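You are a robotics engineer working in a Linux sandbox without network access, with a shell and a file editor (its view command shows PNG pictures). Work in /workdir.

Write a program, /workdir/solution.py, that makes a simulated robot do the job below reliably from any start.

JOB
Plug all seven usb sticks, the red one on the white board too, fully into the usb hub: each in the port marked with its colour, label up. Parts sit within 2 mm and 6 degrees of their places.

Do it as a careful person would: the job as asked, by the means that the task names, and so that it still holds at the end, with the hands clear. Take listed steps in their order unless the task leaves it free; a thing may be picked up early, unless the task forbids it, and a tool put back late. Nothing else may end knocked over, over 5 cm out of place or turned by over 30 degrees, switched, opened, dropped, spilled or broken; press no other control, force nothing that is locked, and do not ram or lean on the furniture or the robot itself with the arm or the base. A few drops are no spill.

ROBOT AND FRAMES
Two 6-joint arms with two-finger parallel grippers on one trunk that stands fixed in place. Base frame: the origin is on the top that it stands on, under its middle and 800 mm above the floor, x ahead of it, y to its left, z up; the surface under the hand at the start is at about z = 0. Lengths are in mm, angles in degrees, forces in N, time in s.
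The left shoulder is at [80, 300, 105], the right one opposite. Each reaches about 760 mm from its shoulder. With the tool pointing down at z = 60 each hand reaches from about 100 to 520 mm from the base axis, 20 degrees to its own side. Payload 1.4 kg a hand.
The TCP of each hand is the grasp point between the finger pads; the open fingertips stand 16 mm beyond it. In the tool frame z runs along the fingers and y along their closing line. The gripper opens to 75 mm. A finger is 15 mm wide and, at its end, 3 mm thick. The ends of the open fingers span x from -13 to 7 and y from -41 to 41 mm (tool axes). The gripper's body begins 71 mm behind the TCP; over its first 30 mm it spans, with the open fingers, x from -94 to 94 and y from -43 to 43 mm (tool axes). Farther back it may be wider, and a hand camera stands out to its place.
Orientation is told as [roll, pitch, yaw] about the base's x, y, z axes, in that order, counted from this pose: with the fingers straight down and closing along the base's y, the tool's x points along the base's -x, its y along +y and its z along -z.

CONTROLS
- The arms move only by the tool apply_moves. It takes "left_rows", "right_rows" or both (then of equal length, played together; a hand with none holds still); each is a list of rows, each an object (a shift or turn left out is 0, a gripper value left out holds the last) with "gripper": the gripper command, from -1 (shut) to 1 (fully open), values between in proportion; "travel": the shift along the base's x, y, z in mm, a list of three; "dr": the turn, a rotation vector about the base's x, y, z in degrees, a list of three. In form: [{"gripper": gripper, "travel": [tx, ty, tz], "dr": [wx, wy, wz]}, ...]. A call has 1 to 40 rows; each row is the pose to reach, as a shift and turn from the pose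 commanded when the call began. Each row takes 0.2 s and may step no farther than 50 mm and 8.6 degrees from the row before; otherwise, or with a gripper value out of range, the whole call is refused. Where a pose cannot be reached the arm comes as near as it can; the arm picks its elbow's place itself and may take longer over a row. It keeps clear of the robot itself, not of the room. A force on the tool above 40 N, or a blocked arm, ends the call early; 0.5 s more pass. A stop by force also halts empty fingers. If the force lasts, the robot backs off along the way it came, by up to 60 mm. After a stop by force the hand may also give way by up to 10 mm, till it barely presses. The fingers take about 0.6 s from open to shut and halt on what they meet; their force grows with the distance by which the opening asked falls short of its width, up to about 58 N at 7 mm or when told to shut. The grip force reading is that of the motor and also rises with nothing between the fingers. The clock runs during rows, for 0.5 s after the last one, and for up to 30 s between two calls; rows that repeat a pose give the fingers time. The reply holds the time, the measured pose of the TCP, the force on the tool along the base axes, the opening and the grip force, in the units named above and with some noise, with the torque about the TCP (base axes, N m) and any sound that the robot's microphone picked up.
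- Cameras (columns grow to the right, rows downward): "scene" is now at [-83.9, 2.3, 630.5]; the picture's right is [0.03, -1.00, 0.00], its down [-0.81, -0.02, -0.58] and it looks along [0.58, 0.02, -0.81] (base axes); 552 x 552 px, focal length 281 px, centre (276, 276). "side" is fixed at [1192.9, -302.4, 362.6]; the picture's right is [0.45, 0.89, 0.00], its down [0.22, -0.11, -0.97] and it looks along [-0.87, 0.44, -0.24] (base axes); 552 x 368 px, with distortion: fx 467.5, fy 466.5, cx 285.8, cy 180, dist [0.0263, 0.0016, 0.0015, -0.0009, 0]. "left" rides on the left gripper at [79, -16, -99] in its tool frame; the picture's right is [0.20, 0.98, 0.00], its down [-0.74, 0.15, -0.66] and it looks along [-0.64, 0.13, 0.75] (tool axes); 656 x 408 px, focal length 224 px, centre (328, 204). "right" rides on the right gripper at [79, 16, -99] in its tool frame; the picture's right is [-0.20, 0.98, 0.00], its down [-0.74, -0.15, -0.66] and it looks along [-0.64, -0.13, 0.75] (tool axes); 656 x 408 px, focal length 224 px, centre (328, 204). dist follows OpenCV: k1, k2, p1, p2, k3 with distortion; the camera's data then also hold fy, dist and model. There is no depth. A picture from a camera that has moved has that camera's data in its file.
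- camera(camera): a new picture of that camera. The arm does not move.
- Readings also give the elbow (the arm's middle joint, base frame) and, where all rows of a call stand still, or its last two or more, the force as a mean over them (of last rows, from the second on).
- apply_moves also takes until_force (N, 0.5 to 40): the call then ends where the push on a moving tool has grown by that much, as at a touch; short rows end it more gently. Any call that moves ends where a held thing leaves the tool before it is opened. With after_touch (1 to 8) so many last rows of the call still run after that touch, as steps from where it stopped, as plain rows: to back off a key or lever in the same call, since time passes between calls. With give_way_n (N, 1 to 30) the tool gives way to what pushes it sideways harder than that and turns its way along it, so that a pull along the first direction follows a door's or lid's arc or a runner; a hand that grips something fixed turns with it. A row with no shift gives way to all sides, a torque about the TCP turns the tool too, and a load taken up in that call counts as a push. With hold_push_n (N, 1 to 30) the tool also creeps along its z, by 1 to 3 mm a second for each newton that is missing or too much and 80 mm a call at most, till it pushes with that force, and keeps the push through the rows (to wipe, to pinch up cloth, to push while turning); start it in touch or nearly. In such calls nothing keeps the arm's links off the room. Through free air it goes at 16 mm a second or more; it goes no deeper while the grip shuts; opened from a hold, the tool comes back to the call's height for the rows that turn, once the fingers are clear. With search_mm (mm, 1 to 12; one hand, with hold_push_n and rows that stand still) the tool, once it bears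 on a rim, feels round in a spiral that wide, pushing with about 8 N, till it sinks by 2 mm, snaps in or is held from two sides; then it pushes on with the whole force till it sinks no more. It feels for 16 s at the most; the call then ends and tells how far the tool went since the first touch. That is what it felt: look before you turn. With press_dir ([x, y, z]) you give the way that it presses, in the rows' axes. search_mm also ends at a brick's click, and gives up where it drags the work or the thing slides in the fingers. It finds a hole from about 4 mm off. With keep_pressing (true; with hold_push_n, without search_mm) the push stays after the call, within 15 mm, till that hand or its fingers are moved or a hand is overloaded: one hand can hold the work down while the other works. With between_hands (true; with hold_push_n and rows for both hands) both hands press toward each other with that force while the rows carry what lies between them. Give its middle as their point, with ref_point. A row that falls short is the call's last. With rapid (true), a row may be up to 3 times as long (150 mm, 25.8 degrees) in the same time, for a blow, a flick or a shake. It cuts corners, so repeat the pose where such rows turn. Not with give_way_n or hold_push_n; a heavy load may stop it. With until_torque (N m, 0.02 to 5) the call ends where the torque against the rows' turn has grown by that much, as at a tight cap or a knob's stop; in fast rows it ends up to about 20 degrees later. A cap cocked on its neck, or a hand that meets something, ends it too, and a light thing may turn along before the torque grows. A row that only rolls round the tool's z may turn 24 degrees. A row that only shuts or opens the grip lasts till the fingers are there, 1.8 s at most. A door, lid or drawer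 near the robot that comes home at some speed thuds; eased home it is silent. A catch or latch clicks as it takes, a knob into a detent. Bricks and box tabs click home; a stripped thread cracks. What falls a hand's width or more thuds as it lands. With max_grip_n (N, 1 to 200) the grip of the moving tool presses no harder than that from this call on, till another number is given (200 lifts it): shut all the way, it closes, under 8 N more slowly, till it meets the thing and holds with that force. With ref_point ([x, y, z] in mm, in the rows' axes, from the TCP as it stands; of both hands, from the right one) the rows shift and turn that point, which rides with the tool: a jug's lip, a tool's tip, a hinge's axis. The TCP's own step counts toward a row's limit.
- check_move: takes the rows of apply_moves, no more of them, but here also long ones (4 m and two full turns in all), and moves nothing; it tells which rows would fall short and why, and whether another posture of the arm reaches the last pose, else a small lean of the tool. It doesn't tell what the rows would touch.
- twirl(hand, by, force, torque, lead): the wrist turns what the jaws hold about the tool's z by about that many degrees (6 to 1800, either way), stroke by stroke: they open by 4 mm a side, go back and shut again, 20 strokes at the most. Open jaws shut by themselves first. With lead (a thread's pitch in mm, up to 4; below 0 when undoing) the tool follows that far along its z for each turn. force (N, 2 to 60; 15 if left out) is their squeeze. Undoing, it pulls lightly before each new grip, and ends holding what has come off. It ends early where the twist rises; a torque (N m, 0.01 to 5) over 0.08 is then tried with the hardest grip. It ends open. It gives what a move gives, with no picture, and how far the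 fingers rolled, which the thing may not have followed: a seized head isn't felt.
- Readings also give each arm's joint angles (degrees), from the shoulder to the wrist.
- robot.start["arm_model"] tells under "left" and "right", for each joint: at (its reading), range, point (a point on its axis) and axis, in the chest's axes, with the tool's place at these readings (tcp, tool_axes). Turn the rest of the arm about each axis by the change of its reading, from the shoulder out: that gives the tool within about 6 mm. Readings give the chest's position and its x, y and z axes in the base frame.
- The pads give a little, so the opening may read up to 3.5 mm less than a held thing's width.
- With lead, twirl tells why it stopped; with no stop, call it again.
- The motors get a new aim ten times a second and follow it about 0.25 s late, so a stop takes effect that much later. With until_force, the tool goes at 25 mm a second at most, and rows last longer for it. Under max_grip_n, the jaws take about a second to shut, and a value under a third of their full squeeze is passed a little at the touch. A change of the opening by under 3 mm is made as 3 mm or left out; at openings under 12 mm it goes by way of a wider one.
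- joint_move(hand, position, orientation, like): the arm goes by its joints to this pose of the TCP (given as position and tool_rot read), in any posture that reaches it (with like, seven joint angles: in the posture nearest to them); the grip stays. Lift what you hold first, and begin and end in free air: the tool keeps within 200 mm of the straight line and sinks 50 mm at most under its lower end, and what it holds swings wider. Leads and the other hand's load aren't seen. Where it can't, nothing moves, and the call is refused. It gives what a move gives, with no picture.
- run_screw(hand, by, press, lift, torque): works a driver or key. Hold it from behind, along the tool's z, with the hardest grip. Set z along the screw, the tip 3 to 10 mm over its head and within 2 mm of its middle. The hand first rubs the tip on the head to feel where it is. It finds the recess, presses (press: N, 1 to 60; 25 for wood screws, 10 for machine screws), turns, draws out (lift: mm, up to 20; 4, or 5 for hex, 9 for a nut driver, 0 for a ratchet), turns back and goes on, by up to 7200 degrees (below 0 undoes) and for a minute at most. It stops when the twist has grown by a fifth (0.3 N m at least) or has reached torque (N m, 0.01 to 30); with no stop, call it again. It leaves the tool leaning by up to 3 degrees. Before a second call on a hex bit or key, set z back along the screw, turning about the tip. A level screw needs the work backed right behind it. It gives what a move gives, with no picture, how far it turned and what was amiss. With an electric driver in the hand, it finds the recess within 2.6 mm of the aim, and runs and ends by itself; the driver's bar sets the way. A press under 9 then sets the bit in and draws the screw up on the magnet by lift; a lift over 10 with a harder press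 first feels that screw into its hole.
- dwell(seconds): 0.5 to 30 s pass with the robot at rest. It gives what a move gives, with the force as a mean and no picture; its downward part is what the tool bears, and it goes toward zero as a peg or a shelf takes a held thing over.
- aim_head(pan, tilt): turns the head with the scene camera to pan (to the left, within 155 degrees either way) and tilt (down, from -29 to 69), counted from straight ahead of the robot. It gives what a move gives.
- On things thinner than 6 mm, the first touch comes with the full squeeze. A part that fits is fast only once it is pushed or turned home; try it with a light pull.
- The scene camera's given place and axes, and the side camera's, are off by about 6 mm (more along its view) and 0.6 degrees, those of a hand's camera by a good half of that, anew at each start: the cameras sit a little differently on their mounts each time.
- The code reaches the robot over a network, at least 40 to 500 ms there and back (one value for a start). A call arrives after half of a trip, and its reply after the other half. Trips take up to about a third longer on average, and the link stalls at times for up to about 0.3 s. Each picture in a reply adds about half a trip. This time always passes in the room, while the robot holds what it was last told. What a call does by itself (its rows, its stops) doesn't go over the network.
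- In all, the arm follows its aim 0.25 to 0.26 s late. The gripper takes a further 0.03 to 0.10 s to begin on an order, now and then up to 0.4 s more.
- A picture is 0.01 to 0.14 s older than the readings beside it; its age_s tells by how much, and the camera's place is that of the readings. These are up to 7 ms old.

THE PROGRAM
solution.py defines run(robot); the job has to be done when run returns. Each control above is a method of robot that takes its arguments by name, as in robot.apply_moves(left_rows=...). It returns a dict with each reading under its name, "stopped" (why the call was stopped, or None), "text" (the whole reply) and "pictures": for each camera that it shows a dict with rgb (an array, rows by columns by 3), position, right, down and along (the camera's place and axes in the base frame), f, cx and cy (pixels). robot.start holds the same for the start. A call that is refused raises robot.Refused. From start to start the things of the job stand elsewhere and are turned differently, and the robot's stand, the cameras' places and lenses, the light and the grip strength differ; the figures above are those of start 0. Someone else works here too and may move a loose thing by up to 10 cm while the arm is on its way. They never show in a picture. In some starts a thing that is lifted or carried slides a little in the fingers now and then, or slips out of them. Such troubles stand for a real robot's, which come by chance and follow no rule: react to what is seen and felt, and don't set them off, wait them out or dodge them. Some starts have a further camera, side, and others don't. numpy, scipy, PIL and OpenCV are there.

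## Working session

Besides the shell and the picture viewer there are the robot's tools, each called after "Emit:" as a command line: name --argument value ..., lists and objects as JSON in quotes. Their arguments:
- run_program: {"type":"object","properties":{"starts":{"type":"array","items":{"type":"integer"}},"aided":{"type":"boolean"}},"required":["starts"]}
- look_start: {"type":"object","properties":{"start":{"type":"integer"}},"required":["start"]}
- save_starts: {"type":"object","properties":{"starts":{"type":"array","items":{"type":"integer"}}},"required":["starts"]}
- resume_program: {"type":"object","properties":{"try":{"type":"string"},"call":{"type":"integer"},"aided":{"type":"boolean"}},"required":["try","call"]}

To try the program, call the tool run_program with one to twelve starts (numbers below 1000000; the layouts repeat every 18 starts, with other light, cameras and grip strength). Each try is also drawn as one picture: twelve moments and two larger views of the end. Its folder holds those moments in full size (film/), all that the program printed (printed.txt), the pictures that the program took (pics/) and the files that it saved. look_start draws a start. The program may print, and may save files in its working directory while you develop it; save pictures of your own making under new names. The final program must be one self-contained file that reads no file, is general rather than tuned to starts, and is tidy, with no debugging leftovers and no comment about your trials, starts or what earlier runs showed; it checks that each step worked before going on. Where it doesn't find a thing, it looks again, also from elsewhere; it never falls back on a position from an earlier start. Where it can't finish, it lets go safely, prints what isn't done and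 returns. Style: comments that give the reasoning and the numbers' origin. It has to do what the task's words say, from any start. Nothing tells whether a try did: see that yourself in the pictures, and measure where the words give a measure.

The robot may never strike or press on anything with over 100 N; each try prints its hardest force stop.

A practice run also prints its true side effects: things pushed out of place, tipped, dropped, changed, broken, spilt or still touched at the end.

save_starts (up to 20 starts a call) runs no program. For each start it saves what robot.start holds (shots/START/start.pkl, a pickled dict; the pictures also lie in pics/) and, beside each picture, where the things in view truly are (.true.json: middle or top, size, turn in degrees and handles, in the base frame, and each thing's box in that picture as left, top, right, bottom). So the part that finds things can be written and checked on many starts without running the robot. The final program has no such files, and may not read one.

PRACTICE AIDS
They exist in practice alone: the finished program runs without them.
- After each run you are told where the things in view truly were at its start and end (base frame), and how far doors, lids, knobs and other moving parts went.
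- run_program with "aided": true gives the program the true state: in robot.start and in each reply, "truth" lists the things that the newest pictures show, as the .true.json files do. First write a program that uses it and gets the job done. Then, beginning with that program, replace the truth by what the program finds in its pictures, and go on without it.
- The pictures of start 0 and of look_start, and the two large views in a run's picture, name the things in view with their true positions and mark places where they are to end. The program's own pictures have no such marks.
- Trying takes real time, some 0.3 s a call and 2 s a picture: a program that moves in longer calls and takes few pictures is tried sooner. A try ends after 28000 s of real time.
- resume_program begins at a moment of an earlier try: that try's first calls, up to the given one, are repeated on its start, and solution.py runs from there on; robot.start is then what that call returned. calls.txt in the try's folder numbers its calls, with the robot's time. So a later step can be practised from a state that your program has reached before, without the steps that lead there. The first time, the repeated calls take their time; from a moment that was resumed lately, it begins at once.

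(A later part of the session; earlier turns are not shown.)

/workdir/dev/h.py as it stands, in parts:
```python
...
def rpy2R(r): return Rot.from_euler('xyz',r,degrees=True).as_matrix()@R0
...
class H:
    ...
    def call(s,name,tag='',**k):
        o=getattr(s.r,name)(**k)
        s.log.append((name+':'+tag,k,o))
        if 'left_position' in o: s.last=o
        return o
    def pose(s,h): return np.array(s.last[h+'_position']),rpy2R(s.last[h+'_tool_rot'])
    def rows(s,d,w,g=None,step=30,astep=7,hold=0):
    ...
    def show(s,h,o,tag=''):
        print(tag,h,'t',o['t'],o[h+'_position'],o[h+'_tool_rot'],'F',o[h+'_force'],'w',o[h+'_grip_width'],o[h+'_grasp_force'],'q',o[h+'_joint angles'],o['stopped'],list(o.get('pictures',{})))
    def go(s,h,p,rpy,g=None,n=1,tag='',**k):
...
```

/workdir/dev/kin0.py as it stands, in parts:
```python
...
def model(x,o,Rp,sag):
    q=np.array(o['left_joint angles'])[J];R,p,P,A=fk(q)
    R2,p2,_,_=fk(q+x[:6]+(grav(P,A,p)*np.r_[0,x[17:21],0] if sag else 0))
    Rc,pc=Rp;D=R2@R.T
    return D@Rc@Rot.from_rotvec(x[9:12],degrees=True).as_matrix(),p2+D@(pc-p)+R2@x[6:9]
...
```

View /tmp/a.png

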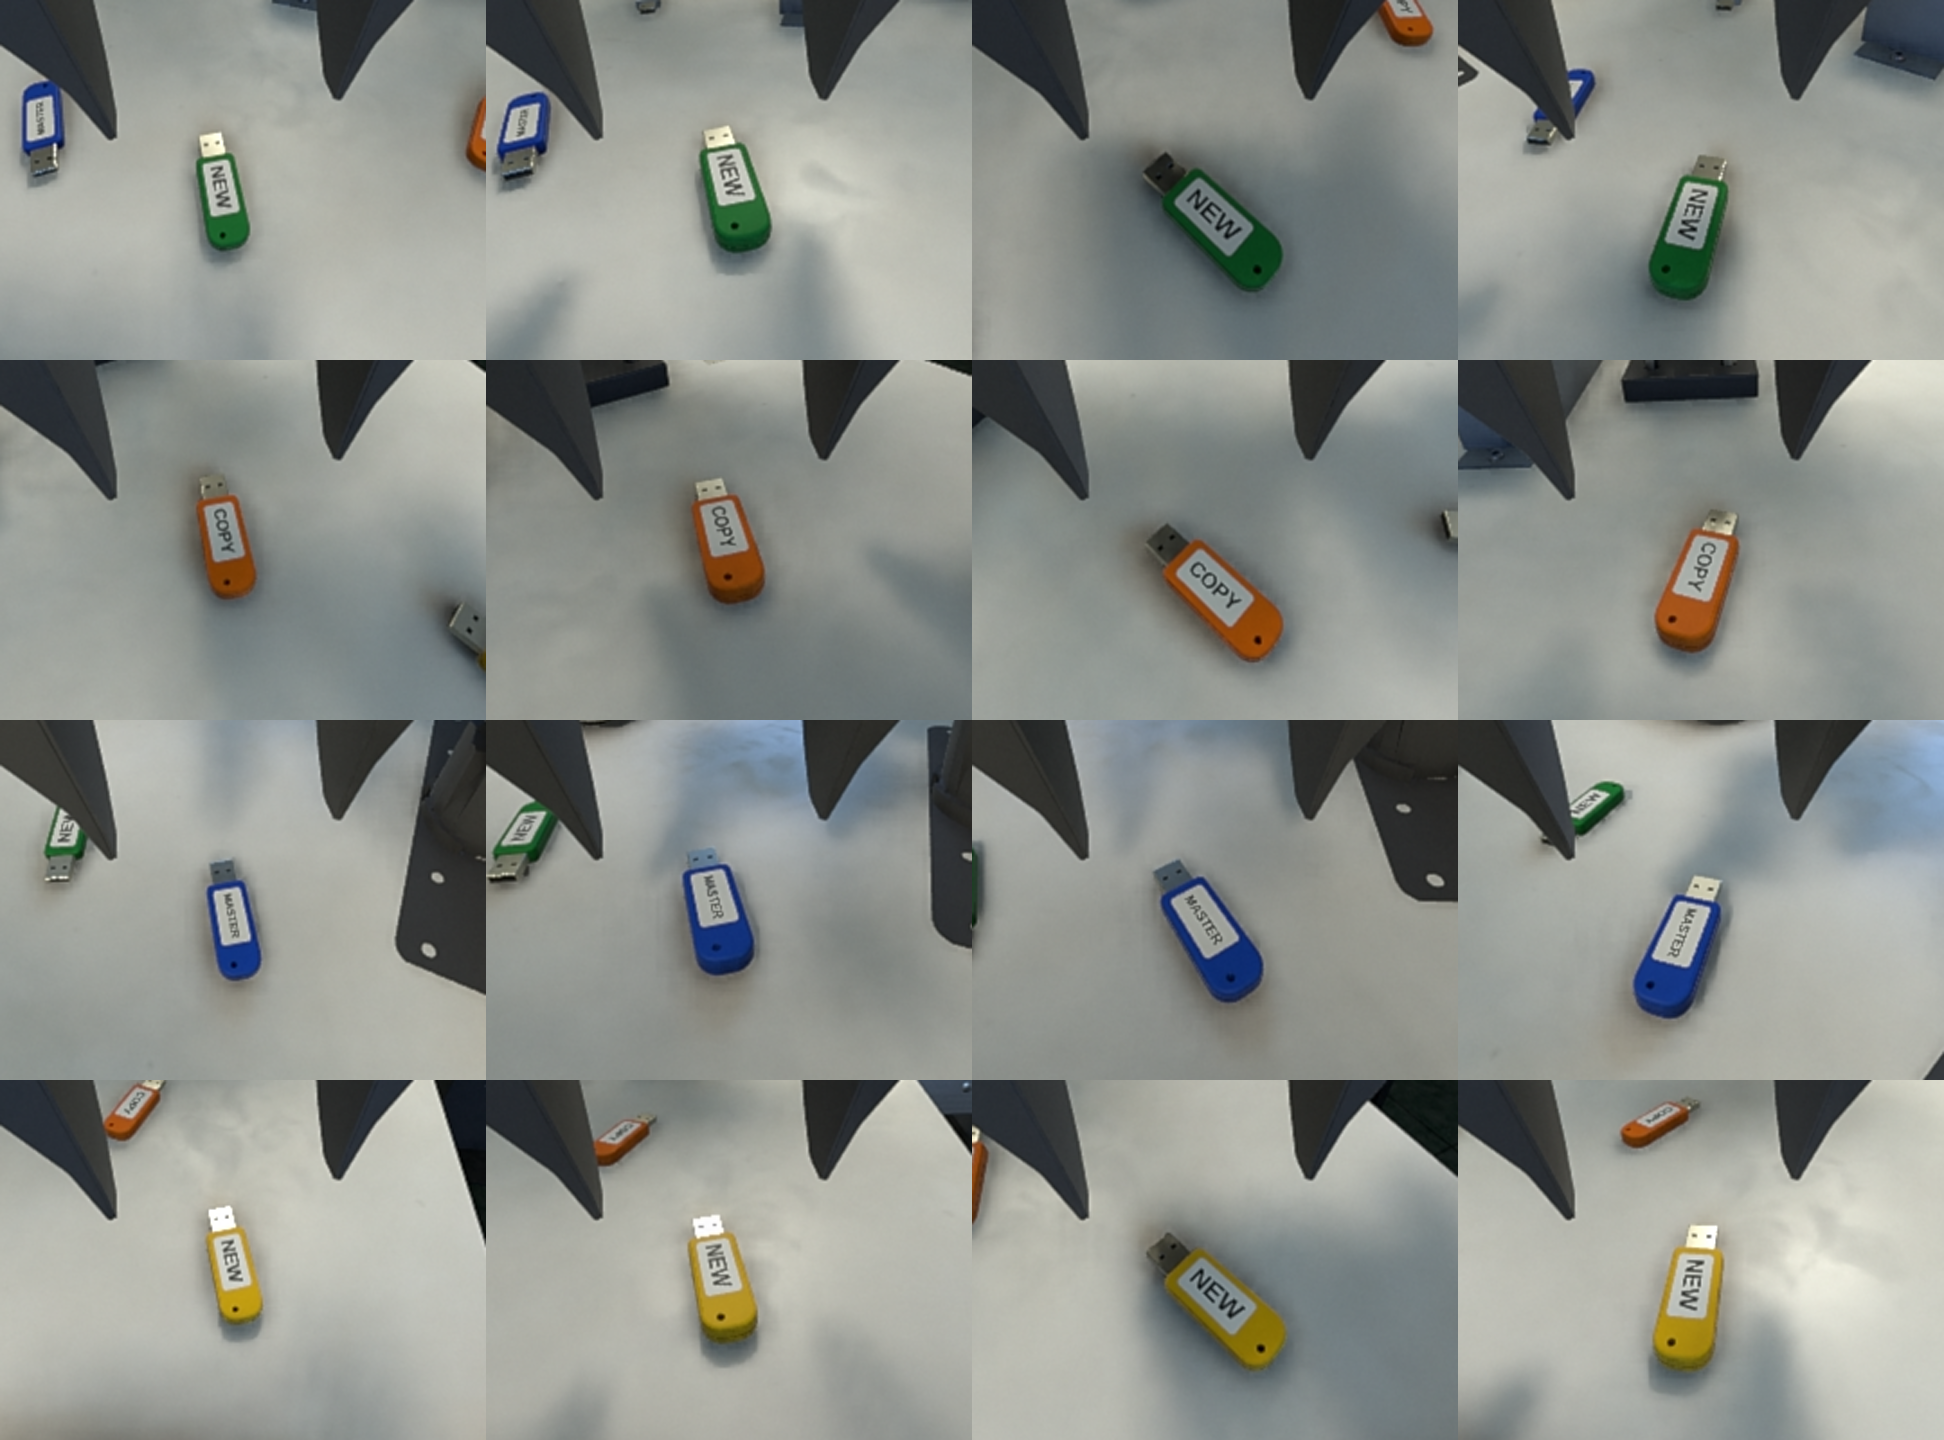

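```bash
cd /workdir
python3 - <<'E'
import pickle,cv2,numpy as np,sys
sys.path.insert(0,'dev')
from h import *
out=[]
for run,name,hand,idx in(('002','camera:a','left',0),('004','camera:stick','right',8)):
    L=pickle.load(open(f'runs/{run}_start0/log.pkl','rb'));last=None;R_=[]
    for n,k,o in L:
        if 'left_position' in o: last=o
        if n==name:R_.append((o['pictures'][hand],last))
    p,last=R_[idx];P=np.array(last[hand+'_position']);R=rpy2R(last[hand+'_tool_rot'])
    print(hand,(R.T@(p['position']-P)).round(2),[(R.T@p[a]).round(4) for a in('right','down','along')])
    s=0.2
    Z,Y=np.meshgrid(np.arange(-85,30,s),np.arange(90,-90,-s),indexing='ij')
    W=P+np.stack([Y*0+8,Y,Z],-1)@R.T-p['position'];w=W@p['along']
    u=p['cx']+p['f']*(W@p['right'])/w-.5;v=p['cy']+p['f']*(W@p['down'])/w-.5
    im=cv2.remap((255*(p['rgb']/255.)**.5).astype('u1')[...,::-1].copy(),u.astype('f4'),v.astype('f4'),cv2.INTER_CUBIC)
    for z in range(-80,30,10):
        r=int((z+85)/s);cv2.line(im,(0,r),(999,r),(0,200,200),1);cv2.putText(im,str(z),(2,r-2),0,.5,(0,0,255))
    for x in range(-80,90,10):
        c=int((90-x)/s);cv2.line(im,(c,0),(c,999),(0,200,200),1);cv2.putText(im,str(x),(c+2,12),0,.5,(0,0,255))
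    out.append(im)
top=[]
for k in(2,6,10):
    im=R_[k][0]['rgb'][::-1,::-1,::-1][240:345,280:380];top.append(cv2.resize(im,(600,630),interpolation=cv2.INTER_CUBIC))
cv2.imwrite('/tmp/a.png',np.vstack([np.hstack(out),np.hstack(top)]))
E
```

```text
left [  79.36  -18.1  -100.37] [array([ 2.023e-01,  9.793e-01, -5.000e-04]), array([-0.7381,  0.1522, -0.6573]), array([-0.6436,  0.1334,  0.7536])]
right [ 79.57  14.92 -99.54] [array([-0.1994,  0.98  , -0.0011]), array([-0.7385, -0.1511, -0.657 ]), array([-0.644 , -0.1303,  0.754 ])]
```

View /tmp/a.png

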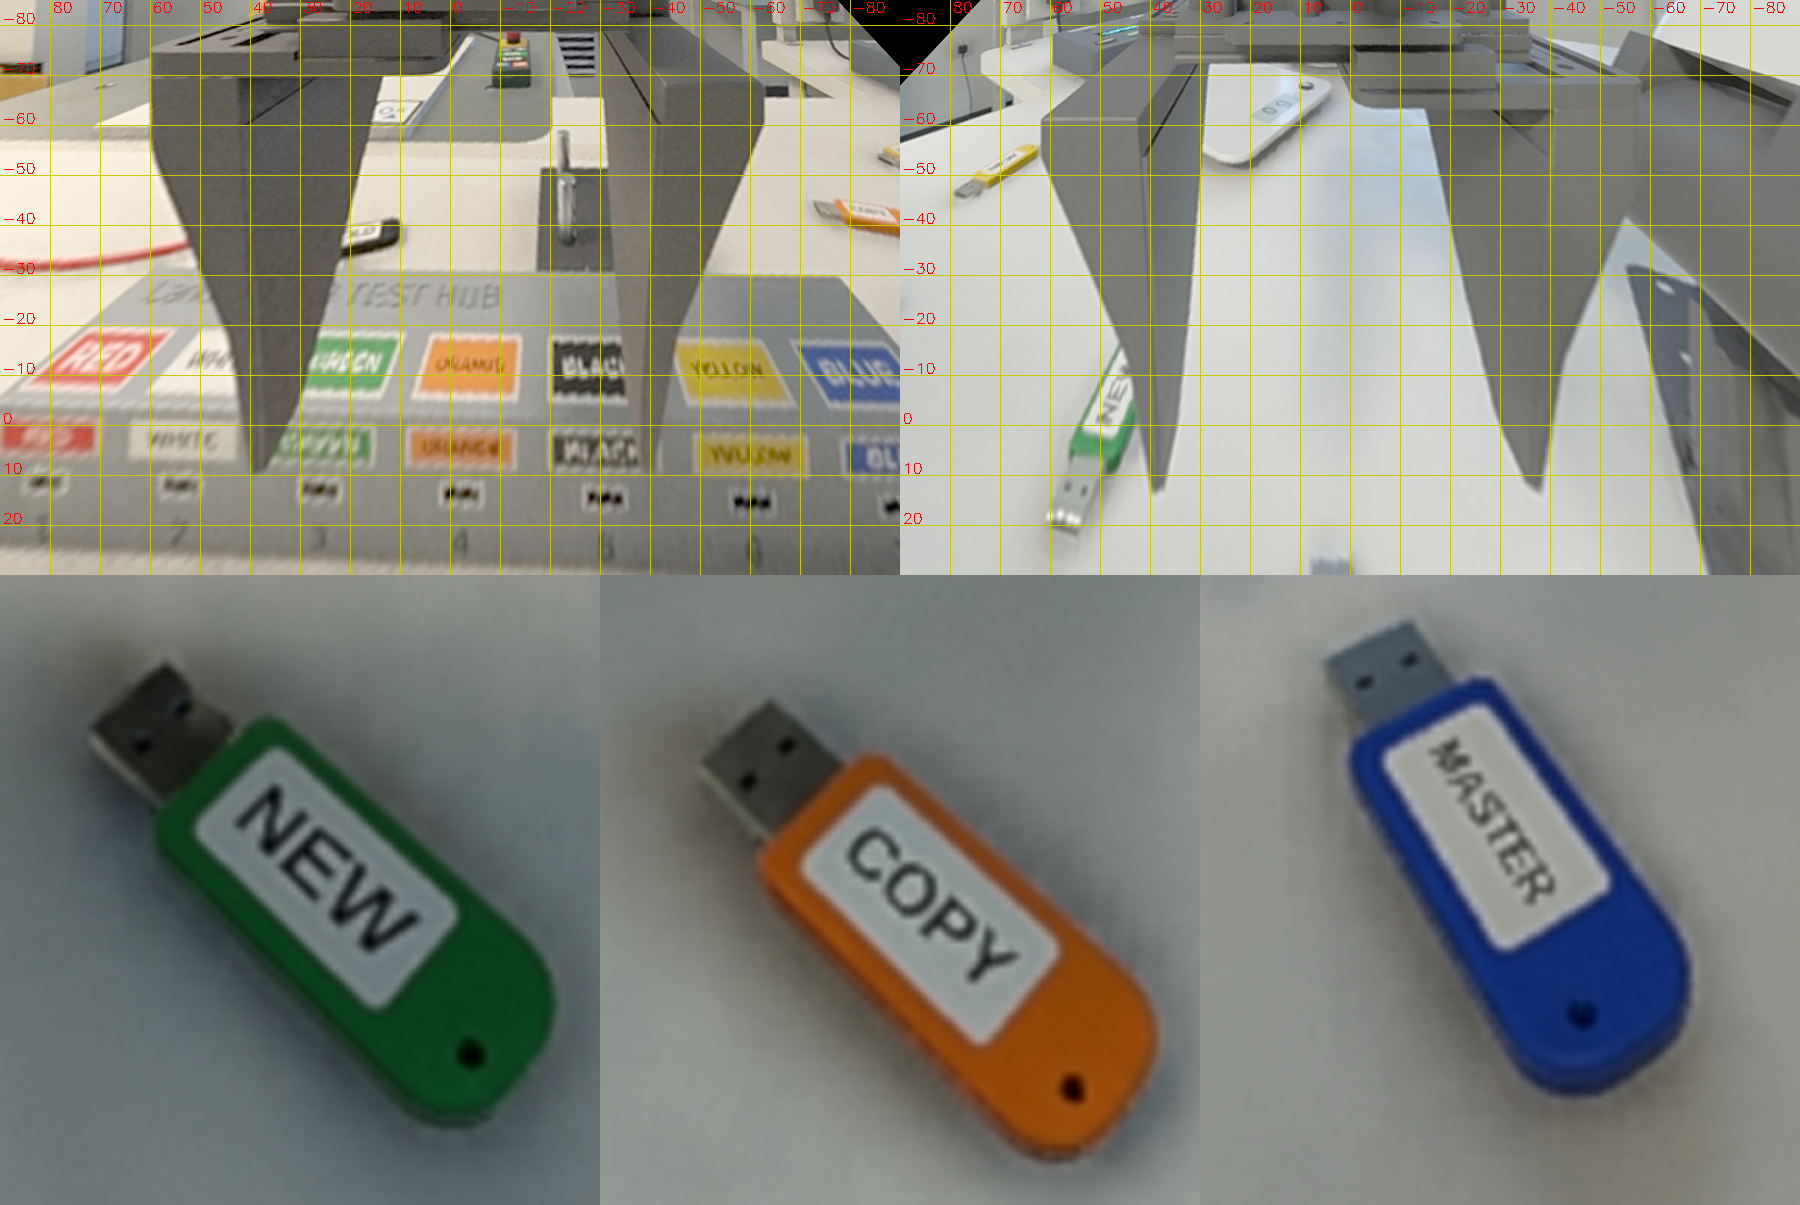

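```bash
cd /workdir
cat > dev/p0.py <<'E'
"""Plugs seven usb sticks into the ports of their colour."""
import cv2
import numpy as np
from scipy.optimize import least_squares
from scipy.spatial.transform import Rotation
from scipy.special import ndtr

COLOURS = ("red", "white", "green", "orange", "black", "yellow", "blue")
# Print colours as sRGB, read off the labels and scaled so that white is 1.
TINT = {"red": (0.88, 0.12, 0.12), "white": (1.0, 1.0, 1.0), "green": (0.13, 0.58, 0.22),
        "orange": (0.98, 0.47, 0.11), "black": (0.15, 0.15, 0.16), "yellow": (0.98, 0.77, 0.12),
        "blue": (0.13, 0.29, 0.77)}

# Hub frame: on the table under the middle port, x into the hub, z up. All sizes come from
# a bundle adjustment of hand camera pictures.
PORT_PITCH = 46.0
PORT_Z = 23.0
HUB_SIZE = (51.0, 320.0, 46.0)

# Stick frame: middle of the body's front face, x toward the plug, z toward the label.
BODY_LENGTH = 45.0
BODY_HALF_WIDTH = 10.0
BODY_HALF_HEIGHT = 4.3
PLUG_LENGTH = 12.0

# One finger in the tool frame as (x, distance outward from its pad, z), measured in pictures
# that one hand took of the other. It is a thin blade that widens toward -x like a wedge.
TIP = np.array([2.0, 0.0, 14.0])
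BLADE = np.array([(7, 0, 14), (7, 2.5, 14), (-3, 0, 14), (-3, 2.5, 14),
                  (8, 0, -13), (8, 5.5, -13), (-27, 0, -13), (-27, 3, -13)], float)
SHANK = np.array([(8, 0, -13), (8, 5.5, -13), (-27, 0, -13), (-27, 3, -13), (10, 23, -55),
                  (10, 23, -78), (10, 0, -78), (-50, 0, -38), (-50, 12, -50), (-75, 0, -78)], float)


E
cat > dev/p1.py <<'E'
# ---------------------------------------------------------------------------- geometry

FINGERS_DOWN = np.diag([-1.0, 1.0, -1.0])


def frame(position=(0, 0, 0), roll=0.0, pitch=0.0, yaw=0.0):
    T = np.eye(4)
    T[:3, :3] = Rotation.from_euler("xyz", (roll, pitch, yaw), degrees=True).as_matrix()
    T[:3, 3] = position
    return T


def tool_frame(position, roll=0.0, pitch=0.0, yaw=0.0):
    T = frame(position, roll, pitch, yaw)
    T[:3, :3] = T[:3, :3] @ FINGERS_DOWN
    return T


def inv(T):
    out = np.eye(4)
    out[:3, :3] = T[:3, :3].T
    out[:3, 3] = -T[:3, :3].T @ T[:3, 3]
    return out


def carry(T, points):
    return np.asarray(points, float) @ T[:3, :3].T + T[:3, 3]


def nudge(x):
    """The frame for a shift (mm) and a rotation vector (degrees)."""
    T = np.eye(4)
    T[:3, :3] = cv2.Rodrigues(np.radians(np.asarray(x[3:6], float)))[0]
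    T[:3, 3] = x[:3]
    return T


def turn_of(R):
    return Rotation.from_matrix(R[:3, :3]).as_rotvec(degrees=True)


def offset(T):
    """The inverse of nudge."""
    return np.r_[T[:3, 3], turn_of(T)]


def gap(goal, now):
    """Shift and turn along the base axes that lead from one pose to another."""
    return np.r_[goal[:3, 3] - now[:3, 3], turn_of(goal[:3, :3] @ now[:3, :3].T)]


def heading(T):
    return float(np.degrees(np.arctan2(T[1, 0], T[0, 0])))


def wrap(angle):
    return (angle + 180.0) % 360.0 - 180.0


def raised(T, dz):
    return frame((0, 0, dz)) @ T


def fingers(shape, opening):
    """The corners of a finger part for both fingers, in the tool frame."""
    half = shape + (0, opening / 2, 0)
    return half, half * (1, -1, 1)


class Chain:
    """An arm's joints, from the model that the robot gives at the start."""

    def __init__(self, model, chest):
        self.used = [i for i, axis in enumerate(model["axis"]) if np.any(axis)]
        self.at = np.array(model["at"])[self.used]
        self.limits = np.array(model["range"])[self.used]
        axes = np.array(model["axis"])[self.used]
        self.axes = axes / np.linalg.norm(axes, axis=1, keepdims=True)
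        self.points = np.array(model["point"])[self.used] + chest
        self.tool = frame(np.array(model["tcp"]) + chest)
        self.tool[:3, :3] = Rotation.from_matrix(np.array(model["tool_axes"]).T).as_matrix()
        self.cross = np.array([np.cross(np.eye(3), axis) for axis in self.axes])
        self.foot = self.points[0, :2]

    def forward(self, q):
        """The tool's pose, and a point and the direction of each joint's axis."""
        T = np.eye(4)
        points, axes = np.empty((6, 3)), np.empty((6, 3))
        for i, angle in enumerate(np.radians(q - self.at)):
            points[i] = T[:3, :3] @ self.points[i] + T[:3, 3]
            axes[i] = T[:3, :3] @ self.axes[i]
            K = self.cross[i]
            step = np.eye(4)
            step[:3, :3] += np.sin(angle) * K + (1 - np.cos(angle)) * K @ K
            step[:3, 3] = self.points[i] - step[:3, :3] @ self.points[i]
            T = T @ step
        return T @ self.tool, points, axes

    def jacobian(self, q):
        """The tool's pose, and its shift (mm) and turn (degrees) for a degree of each joint."""
        T, points, axes = self.forward(q)
        return T, np.vstack([np.radians(np.cross(axes, T[:3, 3] - points)).T, axes.T])

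    def solve(self, T):
        """Joint angles for a tool pose, or None; the joints' limits are not applied."""
        wrist = carry(T, (-44, 0, -170))[:2] - self.foot
        bearing = np.degrees(np.arctan2(wrist[1], wrist[0]))
        q = self.at.copy()
        q[0] = bearing * self.axes[0, 2]
        q[5] = wrap(heading(T) + 180 - bearing) * np.sign(self.axes[5, 2])
        weight = np.array([1, 1, 1, 4, 4, 4])
        for _ in range(25):
            now, J = self.jacobian(q)
            miss = gap(T, now) * weight
            if np.abs(miss).max() < 0.05:
                return q
            J = J * weight[:, None]
            step = np.linalg.solve(J.T @ J + 0.02 * np.eye(6), J.T @ miss)
            q += step * min(1.0, 25 / np.abs(step).max())
        return None

    def slack(self, q):
        """How many degrees the tightest joint is from its limit."""
        return -90.0 if q is None else min((q - self.limits[:, 0]).min(), (self.limits[:, 1] - q).min())

    def weight_torques(self, q):
        """Torques (N m) of the links' weights, with masses (kg) usual for an arm of this size."""
        _, points, axes = self.forward(q)
        lumps = ((1, (points[1] + points[2]) / 2, 1.5), (2, (points[2] + points[3]) / 2, 1.0),
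                 (3, points[4], 0.45), (5, points[5], 0.9))
        torques = np.zeros(6)
        for last, centre, mass in lumps:
            arm = (centre - points[:last + 1]) / 1000
            torques[:last + 1] += 9.81 * mass * (axes[:last + 1, 1] * arm[:, 0] - axes[:last + 1, 0] * arm[:, 1])
        return torques


E
cat > dev/p2.py <<'E'
# ---------------------------------------------------------------------------- pictures

BLUR = 0.6  # px; the width of an edge in a sharp picture


def camera_pose(picture):
    T = frame(picture["position"])
    axes = np.c_[picture["right"], picture["down"], picture["along"]]
    T[:3, :3] = Rotation.from_matrix(axes).as_matrix()
    return T


class View:
    """A picture, the pose of its camera and the pixels that the gripper covers."""

    def __init__(self, picture, pose):
        self.rgb = np.asarray(picture["rgb"], np.float32)
        self.f = picture["f"]
        self.centre = np.array([picture["cx"], picture["cy"]]) - 0.5
        self.pose = pose
        self.hidden = np.zeros(self.rgb.shape[:2], np.uint8)

    def project(self, T, points):
        """Pixels of points in a frame whose pose in the camera's frame is T."""
        q = carry(T, points)
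        return q[..., :2] / np.maximum(q[..., 2:], 5.0) * self.f + self.centre

    def pixels(self, points):
        return self.project(inv(self.pose), points)

    def rays(self, box):
        u, v = np.meshgrid(np.arange(box[0], box[2]), np.arange(box[1], box[3]))
        return np.stack([(u - self.centre[0]) / self.f, (v - self.centre[1]) / self.f,
                         np.ones(u.shape)], -1)

    def box_round(self, uv, margin=0):
        """The box round some pixels, cut to the picture, or None if little of it is left."""
        low = np.maximum(np.floor(uv.min(0)) - margin, 0).astype(int)
        high = np.minimum(np.ceil(uv.max(0)) + margin + 1, self.hidden.shape[::-1]).astype(int)
        return (*low, *high) if (high - low).min() > 4 else None

    def hide(self, T, corners, margin):
        hull = cv2.convexHull(np.round(self.project(T, corners)).astype(np.int32))
        cv2.fillConvexPoly(self.hidden, hull, 1)
        cv2.polylines(self.hidden, [hull], True, 1, 2 * margin)

    def flatten(self, z, x_range, y_range, step):
        """The picture laid onto a level plane (rows along x), and where that is valid."""
        x, y = np.meshgrid(np.arange(*x_range, step), np.arange(*y_range, step), indexing="ij")
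        uv = self.pixels(np.stack([x, y, np.full(x.shape, z)], -1)).astype(np.float32)
        image = cv2.remap(self.rgb, uv, None, cv2.INTER_LINEAR, borderMode=cv2.BORDER_REPLICATE)
        return image, cv2.remap(1 - self.hidden, uv, None, cv2.INTER_NEAREST) > 0


def cut(image, box):
    return image[box[1]:box[3], box[0]:box[2]]


def on_plane(T, rays, axis, level):
    """Where rays meet a plane of the frame whose pose in the camera's frame is T."""
    back = inv(T)
    d = rays @ back[:3, :3].T
    reach = (level - back[axis, 3]) / np.where(np.abs(d[..., axis]) < 1e-4, 1e-4, d[..., axis])
    return back[:3, 3] + d * np.abs(reach)[..., None]


def cover(distance, blur):
    """How much of each pixel a shape covers, given the signed distance from its outline."""
    slope = np.hypot(*np.gradient(distance))
    return ndtr(-distance / (np.maximum(slope, 1e-3) * blur))


def rounded_box(x, y, half_x, half_y, radius):
    qx, qy = np.abs(x) - half_x + radius, np.abs(y) - half_y + radius
    return np.hypot(np.maximum(qx, 0), np.maximum(qy, 0)) + np.minimum(np.maximum(qx, qy), 0) - radius


def match_layers(patches, T, spread, prior, rounds):
    """Moves the pose T until drawn layers explain the picture's patches best.

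    A patch is (pixel colours, draw), where draw(T) gives one column per layer. The layers'
    colours are solved anew at each step, so light and colour cast do not matter. spread
    (mm, degrees) says how far T may be from the pose prior. Returns the pose, its information
    matrix, and each patch's layer colours and misfit.
    """
    stiffness = np.diag(1 / np.asarray(spread, float) ** 2)
    weights = [np.ones((len(colours), 1)) for colours, _ in patches]
    for _ in range(rounds):
        information, pull, results = np.zeros((6, 6)), np.zeros(6), []
        for k, (colours, draw) in enumerate(patches):
            layers = draw(T)
            for _ in range(2):
                weighted = layers * weights[k]
                solver = np.linalg.solve(weighted.T @ layers + 1e-3 * np.eye(layers.shape[1]), weighted.T)
                paint = solver @ colours
                rest = colours - layers @ paint
                size = np.sqrt((rest ** 2).mean(1, keepdims=True))
                noise = 1.5 * np.median(size) + 0.02 * colours.std(0).mean() + 0.3
                weights[k] = 1 / (1 + (size / (3 * noise)) ** 2)
            J = []
            for step in 0.02 * np.eye(6):
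                change = (draw(T @ nudge(step)) - layers) @ paint / 0.02
                J.append((change - layers @ (solver @ change)).ravel())
            J = np.array(J)
            # Neighbouring pixels and the three channels err together: count one in 30.
            trusted = J * np.repeat(weights[k][:, 0], 3) / (30 * noise ** 2)
            information += trusted @ J.T
            pull += trusted @ rest.ravel()
            results.append((paint, np.sqrt((rest ** 2).mean() / (colours.var(0).mean() + 1e-6))))
        step = np.linalg.solve(information + stiffness, pull - stiffness @ offset(inv(prior) @ T))
        T = T @ nudge(step)
        if np.abs(step).max() < 0.02:
            break
    return T, information, results


# ---------------------------------------------------------------------------- the hub

class Mark:
    """A printed rectangle with a white rim on the hub's front (normal 0) or top (normal 2)."""

    def __init__(self, centre, normal, half, rim, tint, text):
        self.centre, self.normal, self.half = np.array(centre, float), normal, np.array(half)
        self.rim, self.tint, self.text = rim, np.array(tint), text

    def local(self, T, rays):
        hit = on_plane(T, rays, self.normal, self.centre[self.normal]) - self.centre
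        return hit[..., 1], hit[..., 2 - self.normal]

    def layers(self, T, rays):
        a, b = self.local(T, rays)
        blur_a, blur_b = (np.hypot(*np.gradient(c)) * BLUR for c in (a, b))
        shapes = [(ndtr((ha - a) / blur_a) - ndtr((-ha - a) / blur_a))
                  * (ndtr((hb - b) / blur_b) - ndtr((-hb - b) / blur_b))
                  for ha, hb in (self.half, self.half - self.rim)]
        return np.stack([np.ones(a.shape), *shapes, a / 20], -1)

    def window(self, view, T):
        """Box, rays and mask of the pixels round the rim; None if they are mostly unseen."""
        corners = np.zeros((4, 3))
        corners[:, [1, 2 - self.normal]] = np.array([(1, 1), (1, -1), (-1, -1), (-1, 1)]) * (self.half + 1.9)
        corners += self.centre
        sight = inv(T)[:3, 3] - self.centre
        facing = sight[self.normal] * (self.normal - 1) / np.linalg.norm(sight)
        uv = view.project(T, corners)
        box = view.box_round(uv)
        if facing < 0.2 or box is None or uv.min() < 0 or (uv >= view.hidden.shape[::-1]).any():
            return None
        rays = view.rays(box)
        a, b = np.abs(self.local(T, rays))
        mask = (a < self.half[0] + 1.9) & (b < self.half[1] + 1.9)
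        mask &= (a > self.half[0] - self.rim - 1.6) | (b > self.text)
        seen = mask & (cut(view.hidden, box) == 0)
        return (box, rays, seen) if seen.sum() > max(40, 0.7 * mask.sum()) else None


def port_y(colour, order):
    return (3 - order.index(colour)) * PORT_PITCH


def hub_marks(order):
    marks = []
    for colour in order:
        y = port_y(colour, order)
        marks += [Mark((-0.1, y, PORT_Z), 0, (7.24, 3.6), 1.45, (0, 0, 0), -1),
                  Mark((0, y, PORT_Z + 14.0), 0, (17.95, 6.16), 1.29, TINT[colour], 3.6),
                  Mark((14.26, y, PORT_Z + 23.15), 2, (18.14, 9.95), 1.7, TINT[colour], 6.0)]
    return marks


def mark_scores(view, T, mark, radius):
    """The correlation of a drawn mark with the picture, for shifts up to radius."""
    window = mark.window(view, T)
    if window is None:
        return None
    box, rays, mask = window
    # The hub's grey is about half as bright as the white rims.
    drawn = mark.layers(T, rays)[..., :3] @ np.array([np.full(3, 0.5), np.full(3, 0.5), mark.tint - 1])
    padded = cv2.copyMakeBorder(view.rgb, *[radius] * 4, cv2.BORDER_REPLICATE)
    area = cut(padded, np.array(box) + (0, 0, 2 * radius, 2 * radius))
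    scores = cv2.matchTemplate(area, drawn.astype(np.float32), cv2.TM_CCOEFF_NORMED,
                               mask=mask.astype(np.float32))
    return np.clip(np.nan_to_num(scores, posinf=0, neginf=0), 0, 1)


def fit_hub(view, T, marks, radius):
    """The hub's pose in the camera's frame and its information matrix, or None.

    T is a guess that is good to radius pixels. The marks first vote for a common shift and
    turn of the picture, then each finds its own place, and last all rims are fitted at once.
    """
    for radius in (radius, 3):
        found = [(mark, scores) for mark in marks for scores in [mark_scores(view, T, mark, radius)]
                 if scores is not None]
        if len(found) < 4:
            return None
        centres = np.array([mark.centre for mark, _ in found])
        uv = view.project(T, centres)
        across = (uv - uv.mean(0))[:, ::-1] * (-1, 1)
        widened = [cv2.dilate(scores, np.ones((5, 5))) ** 3 for _, scores in found]
        best = (-1.0, None)
        for twist in np.linspace(-1, 1, 9) * radius / 400:
            for zoom in np.linspace(-1, 1, 5) * radius / 400:
                shifts = twist * across + zoom * (uv - uv.mean(0))
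                votes = sum(cv2.warpAffine(w, np.c_[np.eye(2), -shift], w.shape) for w, shift in zip(widened, shifts))
                if votes.max() > best[0]:
                    best = (votes.max(), shifts + cv2.minMaxLoc(votes)[3])
        good, places = [], []
        for k, ((_, scores), expected) in enumerate(zip(found, best[1])):
            v, u = np.indices(scores.shape)
            _, peak, _, at = cv2.minMaxLoc(scores * (np.hypot(u - expected[0], v - expected[1]) < 4.5))
            if peak > 0.6:
                good.append(k)
                places.append(uv[k] + at - radius)
        if len(good) < 4:
            return None
        middle = frame(centres[good].mean(0))

        def misses(x):
            moved = T @ middle @ nudge(x) @ inv(middle)
            return np.r_[(view.project(moved, centres[good]) - places).ravel(), x / (10, 10, 10, 2, 2, 2)]

        T = T @ middle @ nudge(least_squares(misses, np.zeros(6), loss="soft_l1").x) @ inv(middle)
    patches = []
    for k in good:
        window = found[k][0].window(view, T)
        if window is not None:
            box, rays, mask = window
            patches.append((cut(view.rgb, box)[mask], lambda P, m=found[k][0], r=rays, s=mask: m.layers(P, r)[s]))
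    for _ in range(2):
        if len(patches) < 4:
            return None
        T, information, results = match_layers(patches, T, (10, 10, 10, 2, 2, 2), T, 4)
        patches = [patch for patch, (_, misfit) in zip(patches, results) if misfit < 0.5]
    return (T, information) if len(patches) >= 4 else None


E
cat > dev/t_stickgeo.py <<'E'
# bundle adjustment of the stick's drawing
import pickle,sys,json
for p in('p0','p1','p2'):exec(open(f'/workdir/dev/{p}.py').read())
G=dict(L=45,hw=10,hb=4.3,rt=8.5,rf=2.5,e=1.0,xl=-16,ll=13,lw=7,xh=-40,rh=1.3,pl=12,pw=6,ph=2.25,xp=6.2,yp=3,hx=.9,hy=1.1,blur=.6)
def layers(T,rays,g,k=1):
    a=on_plane(T,rays,2,0);s=on_plane(T,rays,2,1)-a;b=g['blur']*k
    def at(z):h=a+s*z;return h[...,0],h[...,1]
    def body(z):
        x,y=at(z);return rounded_box(x+g['L']/2,y,g['L']/2,g['hw'],np.where(x<-g['L']/2,g['rt'],g['rf']))
    def plug(z):
        x,y=at(z);return rounded_box(x-g['pl']/2,y,g['pl']/2,g['pw'],.3)
    hb,e=g['hb'],g['e']
    top=body(hb)+e;up=np.minimum(np.minimum(top,body(hb-e)),body(g['ph']));al=np.minimum(np.minimum(up,body(0)),np.minimum(body(e-hb),body(-hb)+e))
    pt=plug(g['ph']);pa=np.minimum(np.minimum(pt,plug(0)),plug(-g['ph']))
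    cu=cover(up,b);cp=cover(pa,b)*(1-cu);cb=cu+(cover(al,b)-cu)*(1-cover(pa,b));ct=cover(top,b)
    x,y=at(hb);lab=rounded_box(x-g['xl'],y,g['ll'],g['lw'],1.2);hole=np.hypot(x-g['xh'],y)-g['rh']
    px,py=at(g['ph']);ph=rounded_box(px-g['xp'],abs(py)-g['yp'],g['hx'],g['hy'],.3)
    bg=1-cb-cp;u,v=(x+16)/30,y/15;out=np.minimum(al,pa)
    Ls=[bg,bg*u,bg*v,bg*u*u,bg*u*v,bg*v*v,bg*np.exp(-np.maximum(out,0)/2),cb-ct,(cb-ct)*u,(cb-ct)*v,ct,ct*u,cover(lab,b),cover(hole,b),cp,cover(pt,b)*(1-cu),cover(ph,b)*(1-cu)]
    return np.stack(Ls,-1),(out<4)&(lab>-1.5)
L=pickle.load(open('runs/004_start0/log.pkl','rb'))
pics=[o['pictures']['right'] for n,k,o in L if n=='camera:stick']
tr=[(270,-193,118),(402,-118,74),(169,-187,-55),(476,-218,109)]
data=[];vis=[]
for k,p in enumerate(pics):
    V=View(p,camera_pose(p));x,y,yw=tr[k//4];S=frame((x,y,4.3),0,0,yw)@frame((16.5,0,0));T=inv(V.pose)@S
    tint=np.array(TINT[('green','orange','blue','yellow')[k//4]]);c=V.rgb/(V.rgb.sum(2,keepdims=True)+1);m=np.linalg.norm(c-tint/tint.sum(),axis=2)<.13
    uv=V.project(T,[(-24,0,2)])[0];vv,uu=np.nonzero(m);n=np.hypot(uu-uv[0],vv-uv[1])<45;d=(np.array([uu[n].mean(),vv[n].mean()])-uv)/V.f*T[2,3];T[:2,3]+=d
    T0=T
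    for kk in(6,3,1.5,1):
        box=V.box_round(V.project(T,[(a,b,c) for a in(-50,17) for b in(-15,15) for c in(-5,5)]));r=V.rays(box);mask=layers(T,r,G)[1]
        im=cv2.GaussianBlur(V.rgb,(0,0),.6*np.sqrt(kk*kk-1)) if kk>1 else V.rgb
        T,inf,res=match_layers([(cut(im,box)[mask],lambda P:layers(P,r,G,kk)[0][mask])],T,(10,10,10,3,3,5),T0,8)
    data.append([cut(im,box)[mask].astype(float),r,mask,T,box,V]);print(round(res[0][1],2),end=' ')
keys=[k for k in G if k not in('L','ph')]
for it in range(8):
    H=np.eye(len(keys))*1e-3;bb=np.zeros(len(keys));back=[];tot=[]
    for I,r,mask,T,*_ in data:
        B=layers(T,r,G)[0][mask];S=np.linalg.pinv(B);c=S@I;rest=(I-B@c);sc=I.std(0).mean();tot.append(rest.std()/sc);J=[]
        for s in .02*np.eye(6):J.append(layers(T@nudge(s),r,G)[0][mask])
        for k in keys:J.append(layers(T,r,{**G,k:G[k]+.02})[0][mask])
        J=np.array([((d:=(j-B)@c/.02)-B@(S@d)).ravel() for j in J])/sc;rest=rest.ravel()/sc;w=1/(1+(rest/.3)**2)
        A=(J*w)@J.T;g=(J*w)@rest;Ai=np.linalg.inv(A[:6,:6]);H+=A[6:,6:]-A[6:,:6]@Ai@A[:6,6:];bb+=g[6:]-A[6:,:6]@Ai@g[:6];back.append((Ai,A[:6,6:],g[:6]))
    d=np.linalg.solve(H,bb)
    for k,v in zip(keys,d):G[k]+=v
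    for D,(Ai,A,g) in zip(data,back):D[3]=D[3]@nudge(Ai@(g-A@d))
print('\n',np.mean(tot).round(3),{k:round(float(v),2) for k,v in G.items()})
for I,r,mask,T,box,V in data:
    W=V.pose@T;print(carry(W,(-16.5,0,0)).round(1),Rotation.from_matrix(W[:3,:3]).as_euler('xyz',degrees=True).round(1))
E
time python3 dev/t_stickgeo.py
```

```text
0.45 0.46 0.29 0.4 0.42 0.36 0.31 0.44 0.2 0.51 0.22 0.4 0.5 0.5 0.34 0.42 
 0.348 {'L': 45.0, 'hw': 9.72, 'hb': 4.32, 'rt': 7.88, 'rf': 1.7, 'e': 0.26, 'xl': -16.62, 'll': 13.77, 'lw': 7.24, 'xh': -42.41, 'rh': 3.53, 'pl': 13.16, 'pw': 6.52, 'ph': 2.25, 'xp': 7.13, 'yp': 1.92, 'hx': 1.61, 'hy': 1.91, 'blur': 0.8}
[ 267.3 -189.7  -15.7] [-1.000e-01  2.420e+01  1.156e+02]
[ 267.  -190.1   -7.9] [ -2.4   6.5 115.1]
[ 267.7 -188.7   -5.5] [  2.9  -5.7 119.3]
[ 260.1 -192.8   -9.7] [  3.2  16.9 122.8]
[ 401.6 -111.9  -11.4] [-2.5  4.2 73.7]
[ 402.9 -112.8   -5.3] [-0.9 13.1 71.7]
[ 401.5 -115.4   -4.7] [ 2.3 -7.2 75.9]
[ 396.7 -111.3   -8.6] [ 4.  13.  78.9]
[ 170.1 -189.7   -8.9] [  1.4  -5.  -55.2]
[ 166.9 -185.1   -4.1] [ -2.9   8.4 -56.2]
[ 169.1 -189.5   -3.8] [  1.7  -2.7 -54.5]
[ 174.1 -183.4   -7.3] [  4.1  16.7 -48.8]
[ 473.  -214.3   -5.9] [2.200e+00 1.000e-01 1.088e+02]
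[ 473.1 -215.3   -8.5] [  0.3  10.6 106.5]
[ 475.  -214.3   -5.8] [ -0.6  -6.2 110.8]
[ 467.3 -216.4  -10. ] [  2.8  16.5 112.8]
real	0m25.975s
user	0m49.692s
sys	0m0.343s
```

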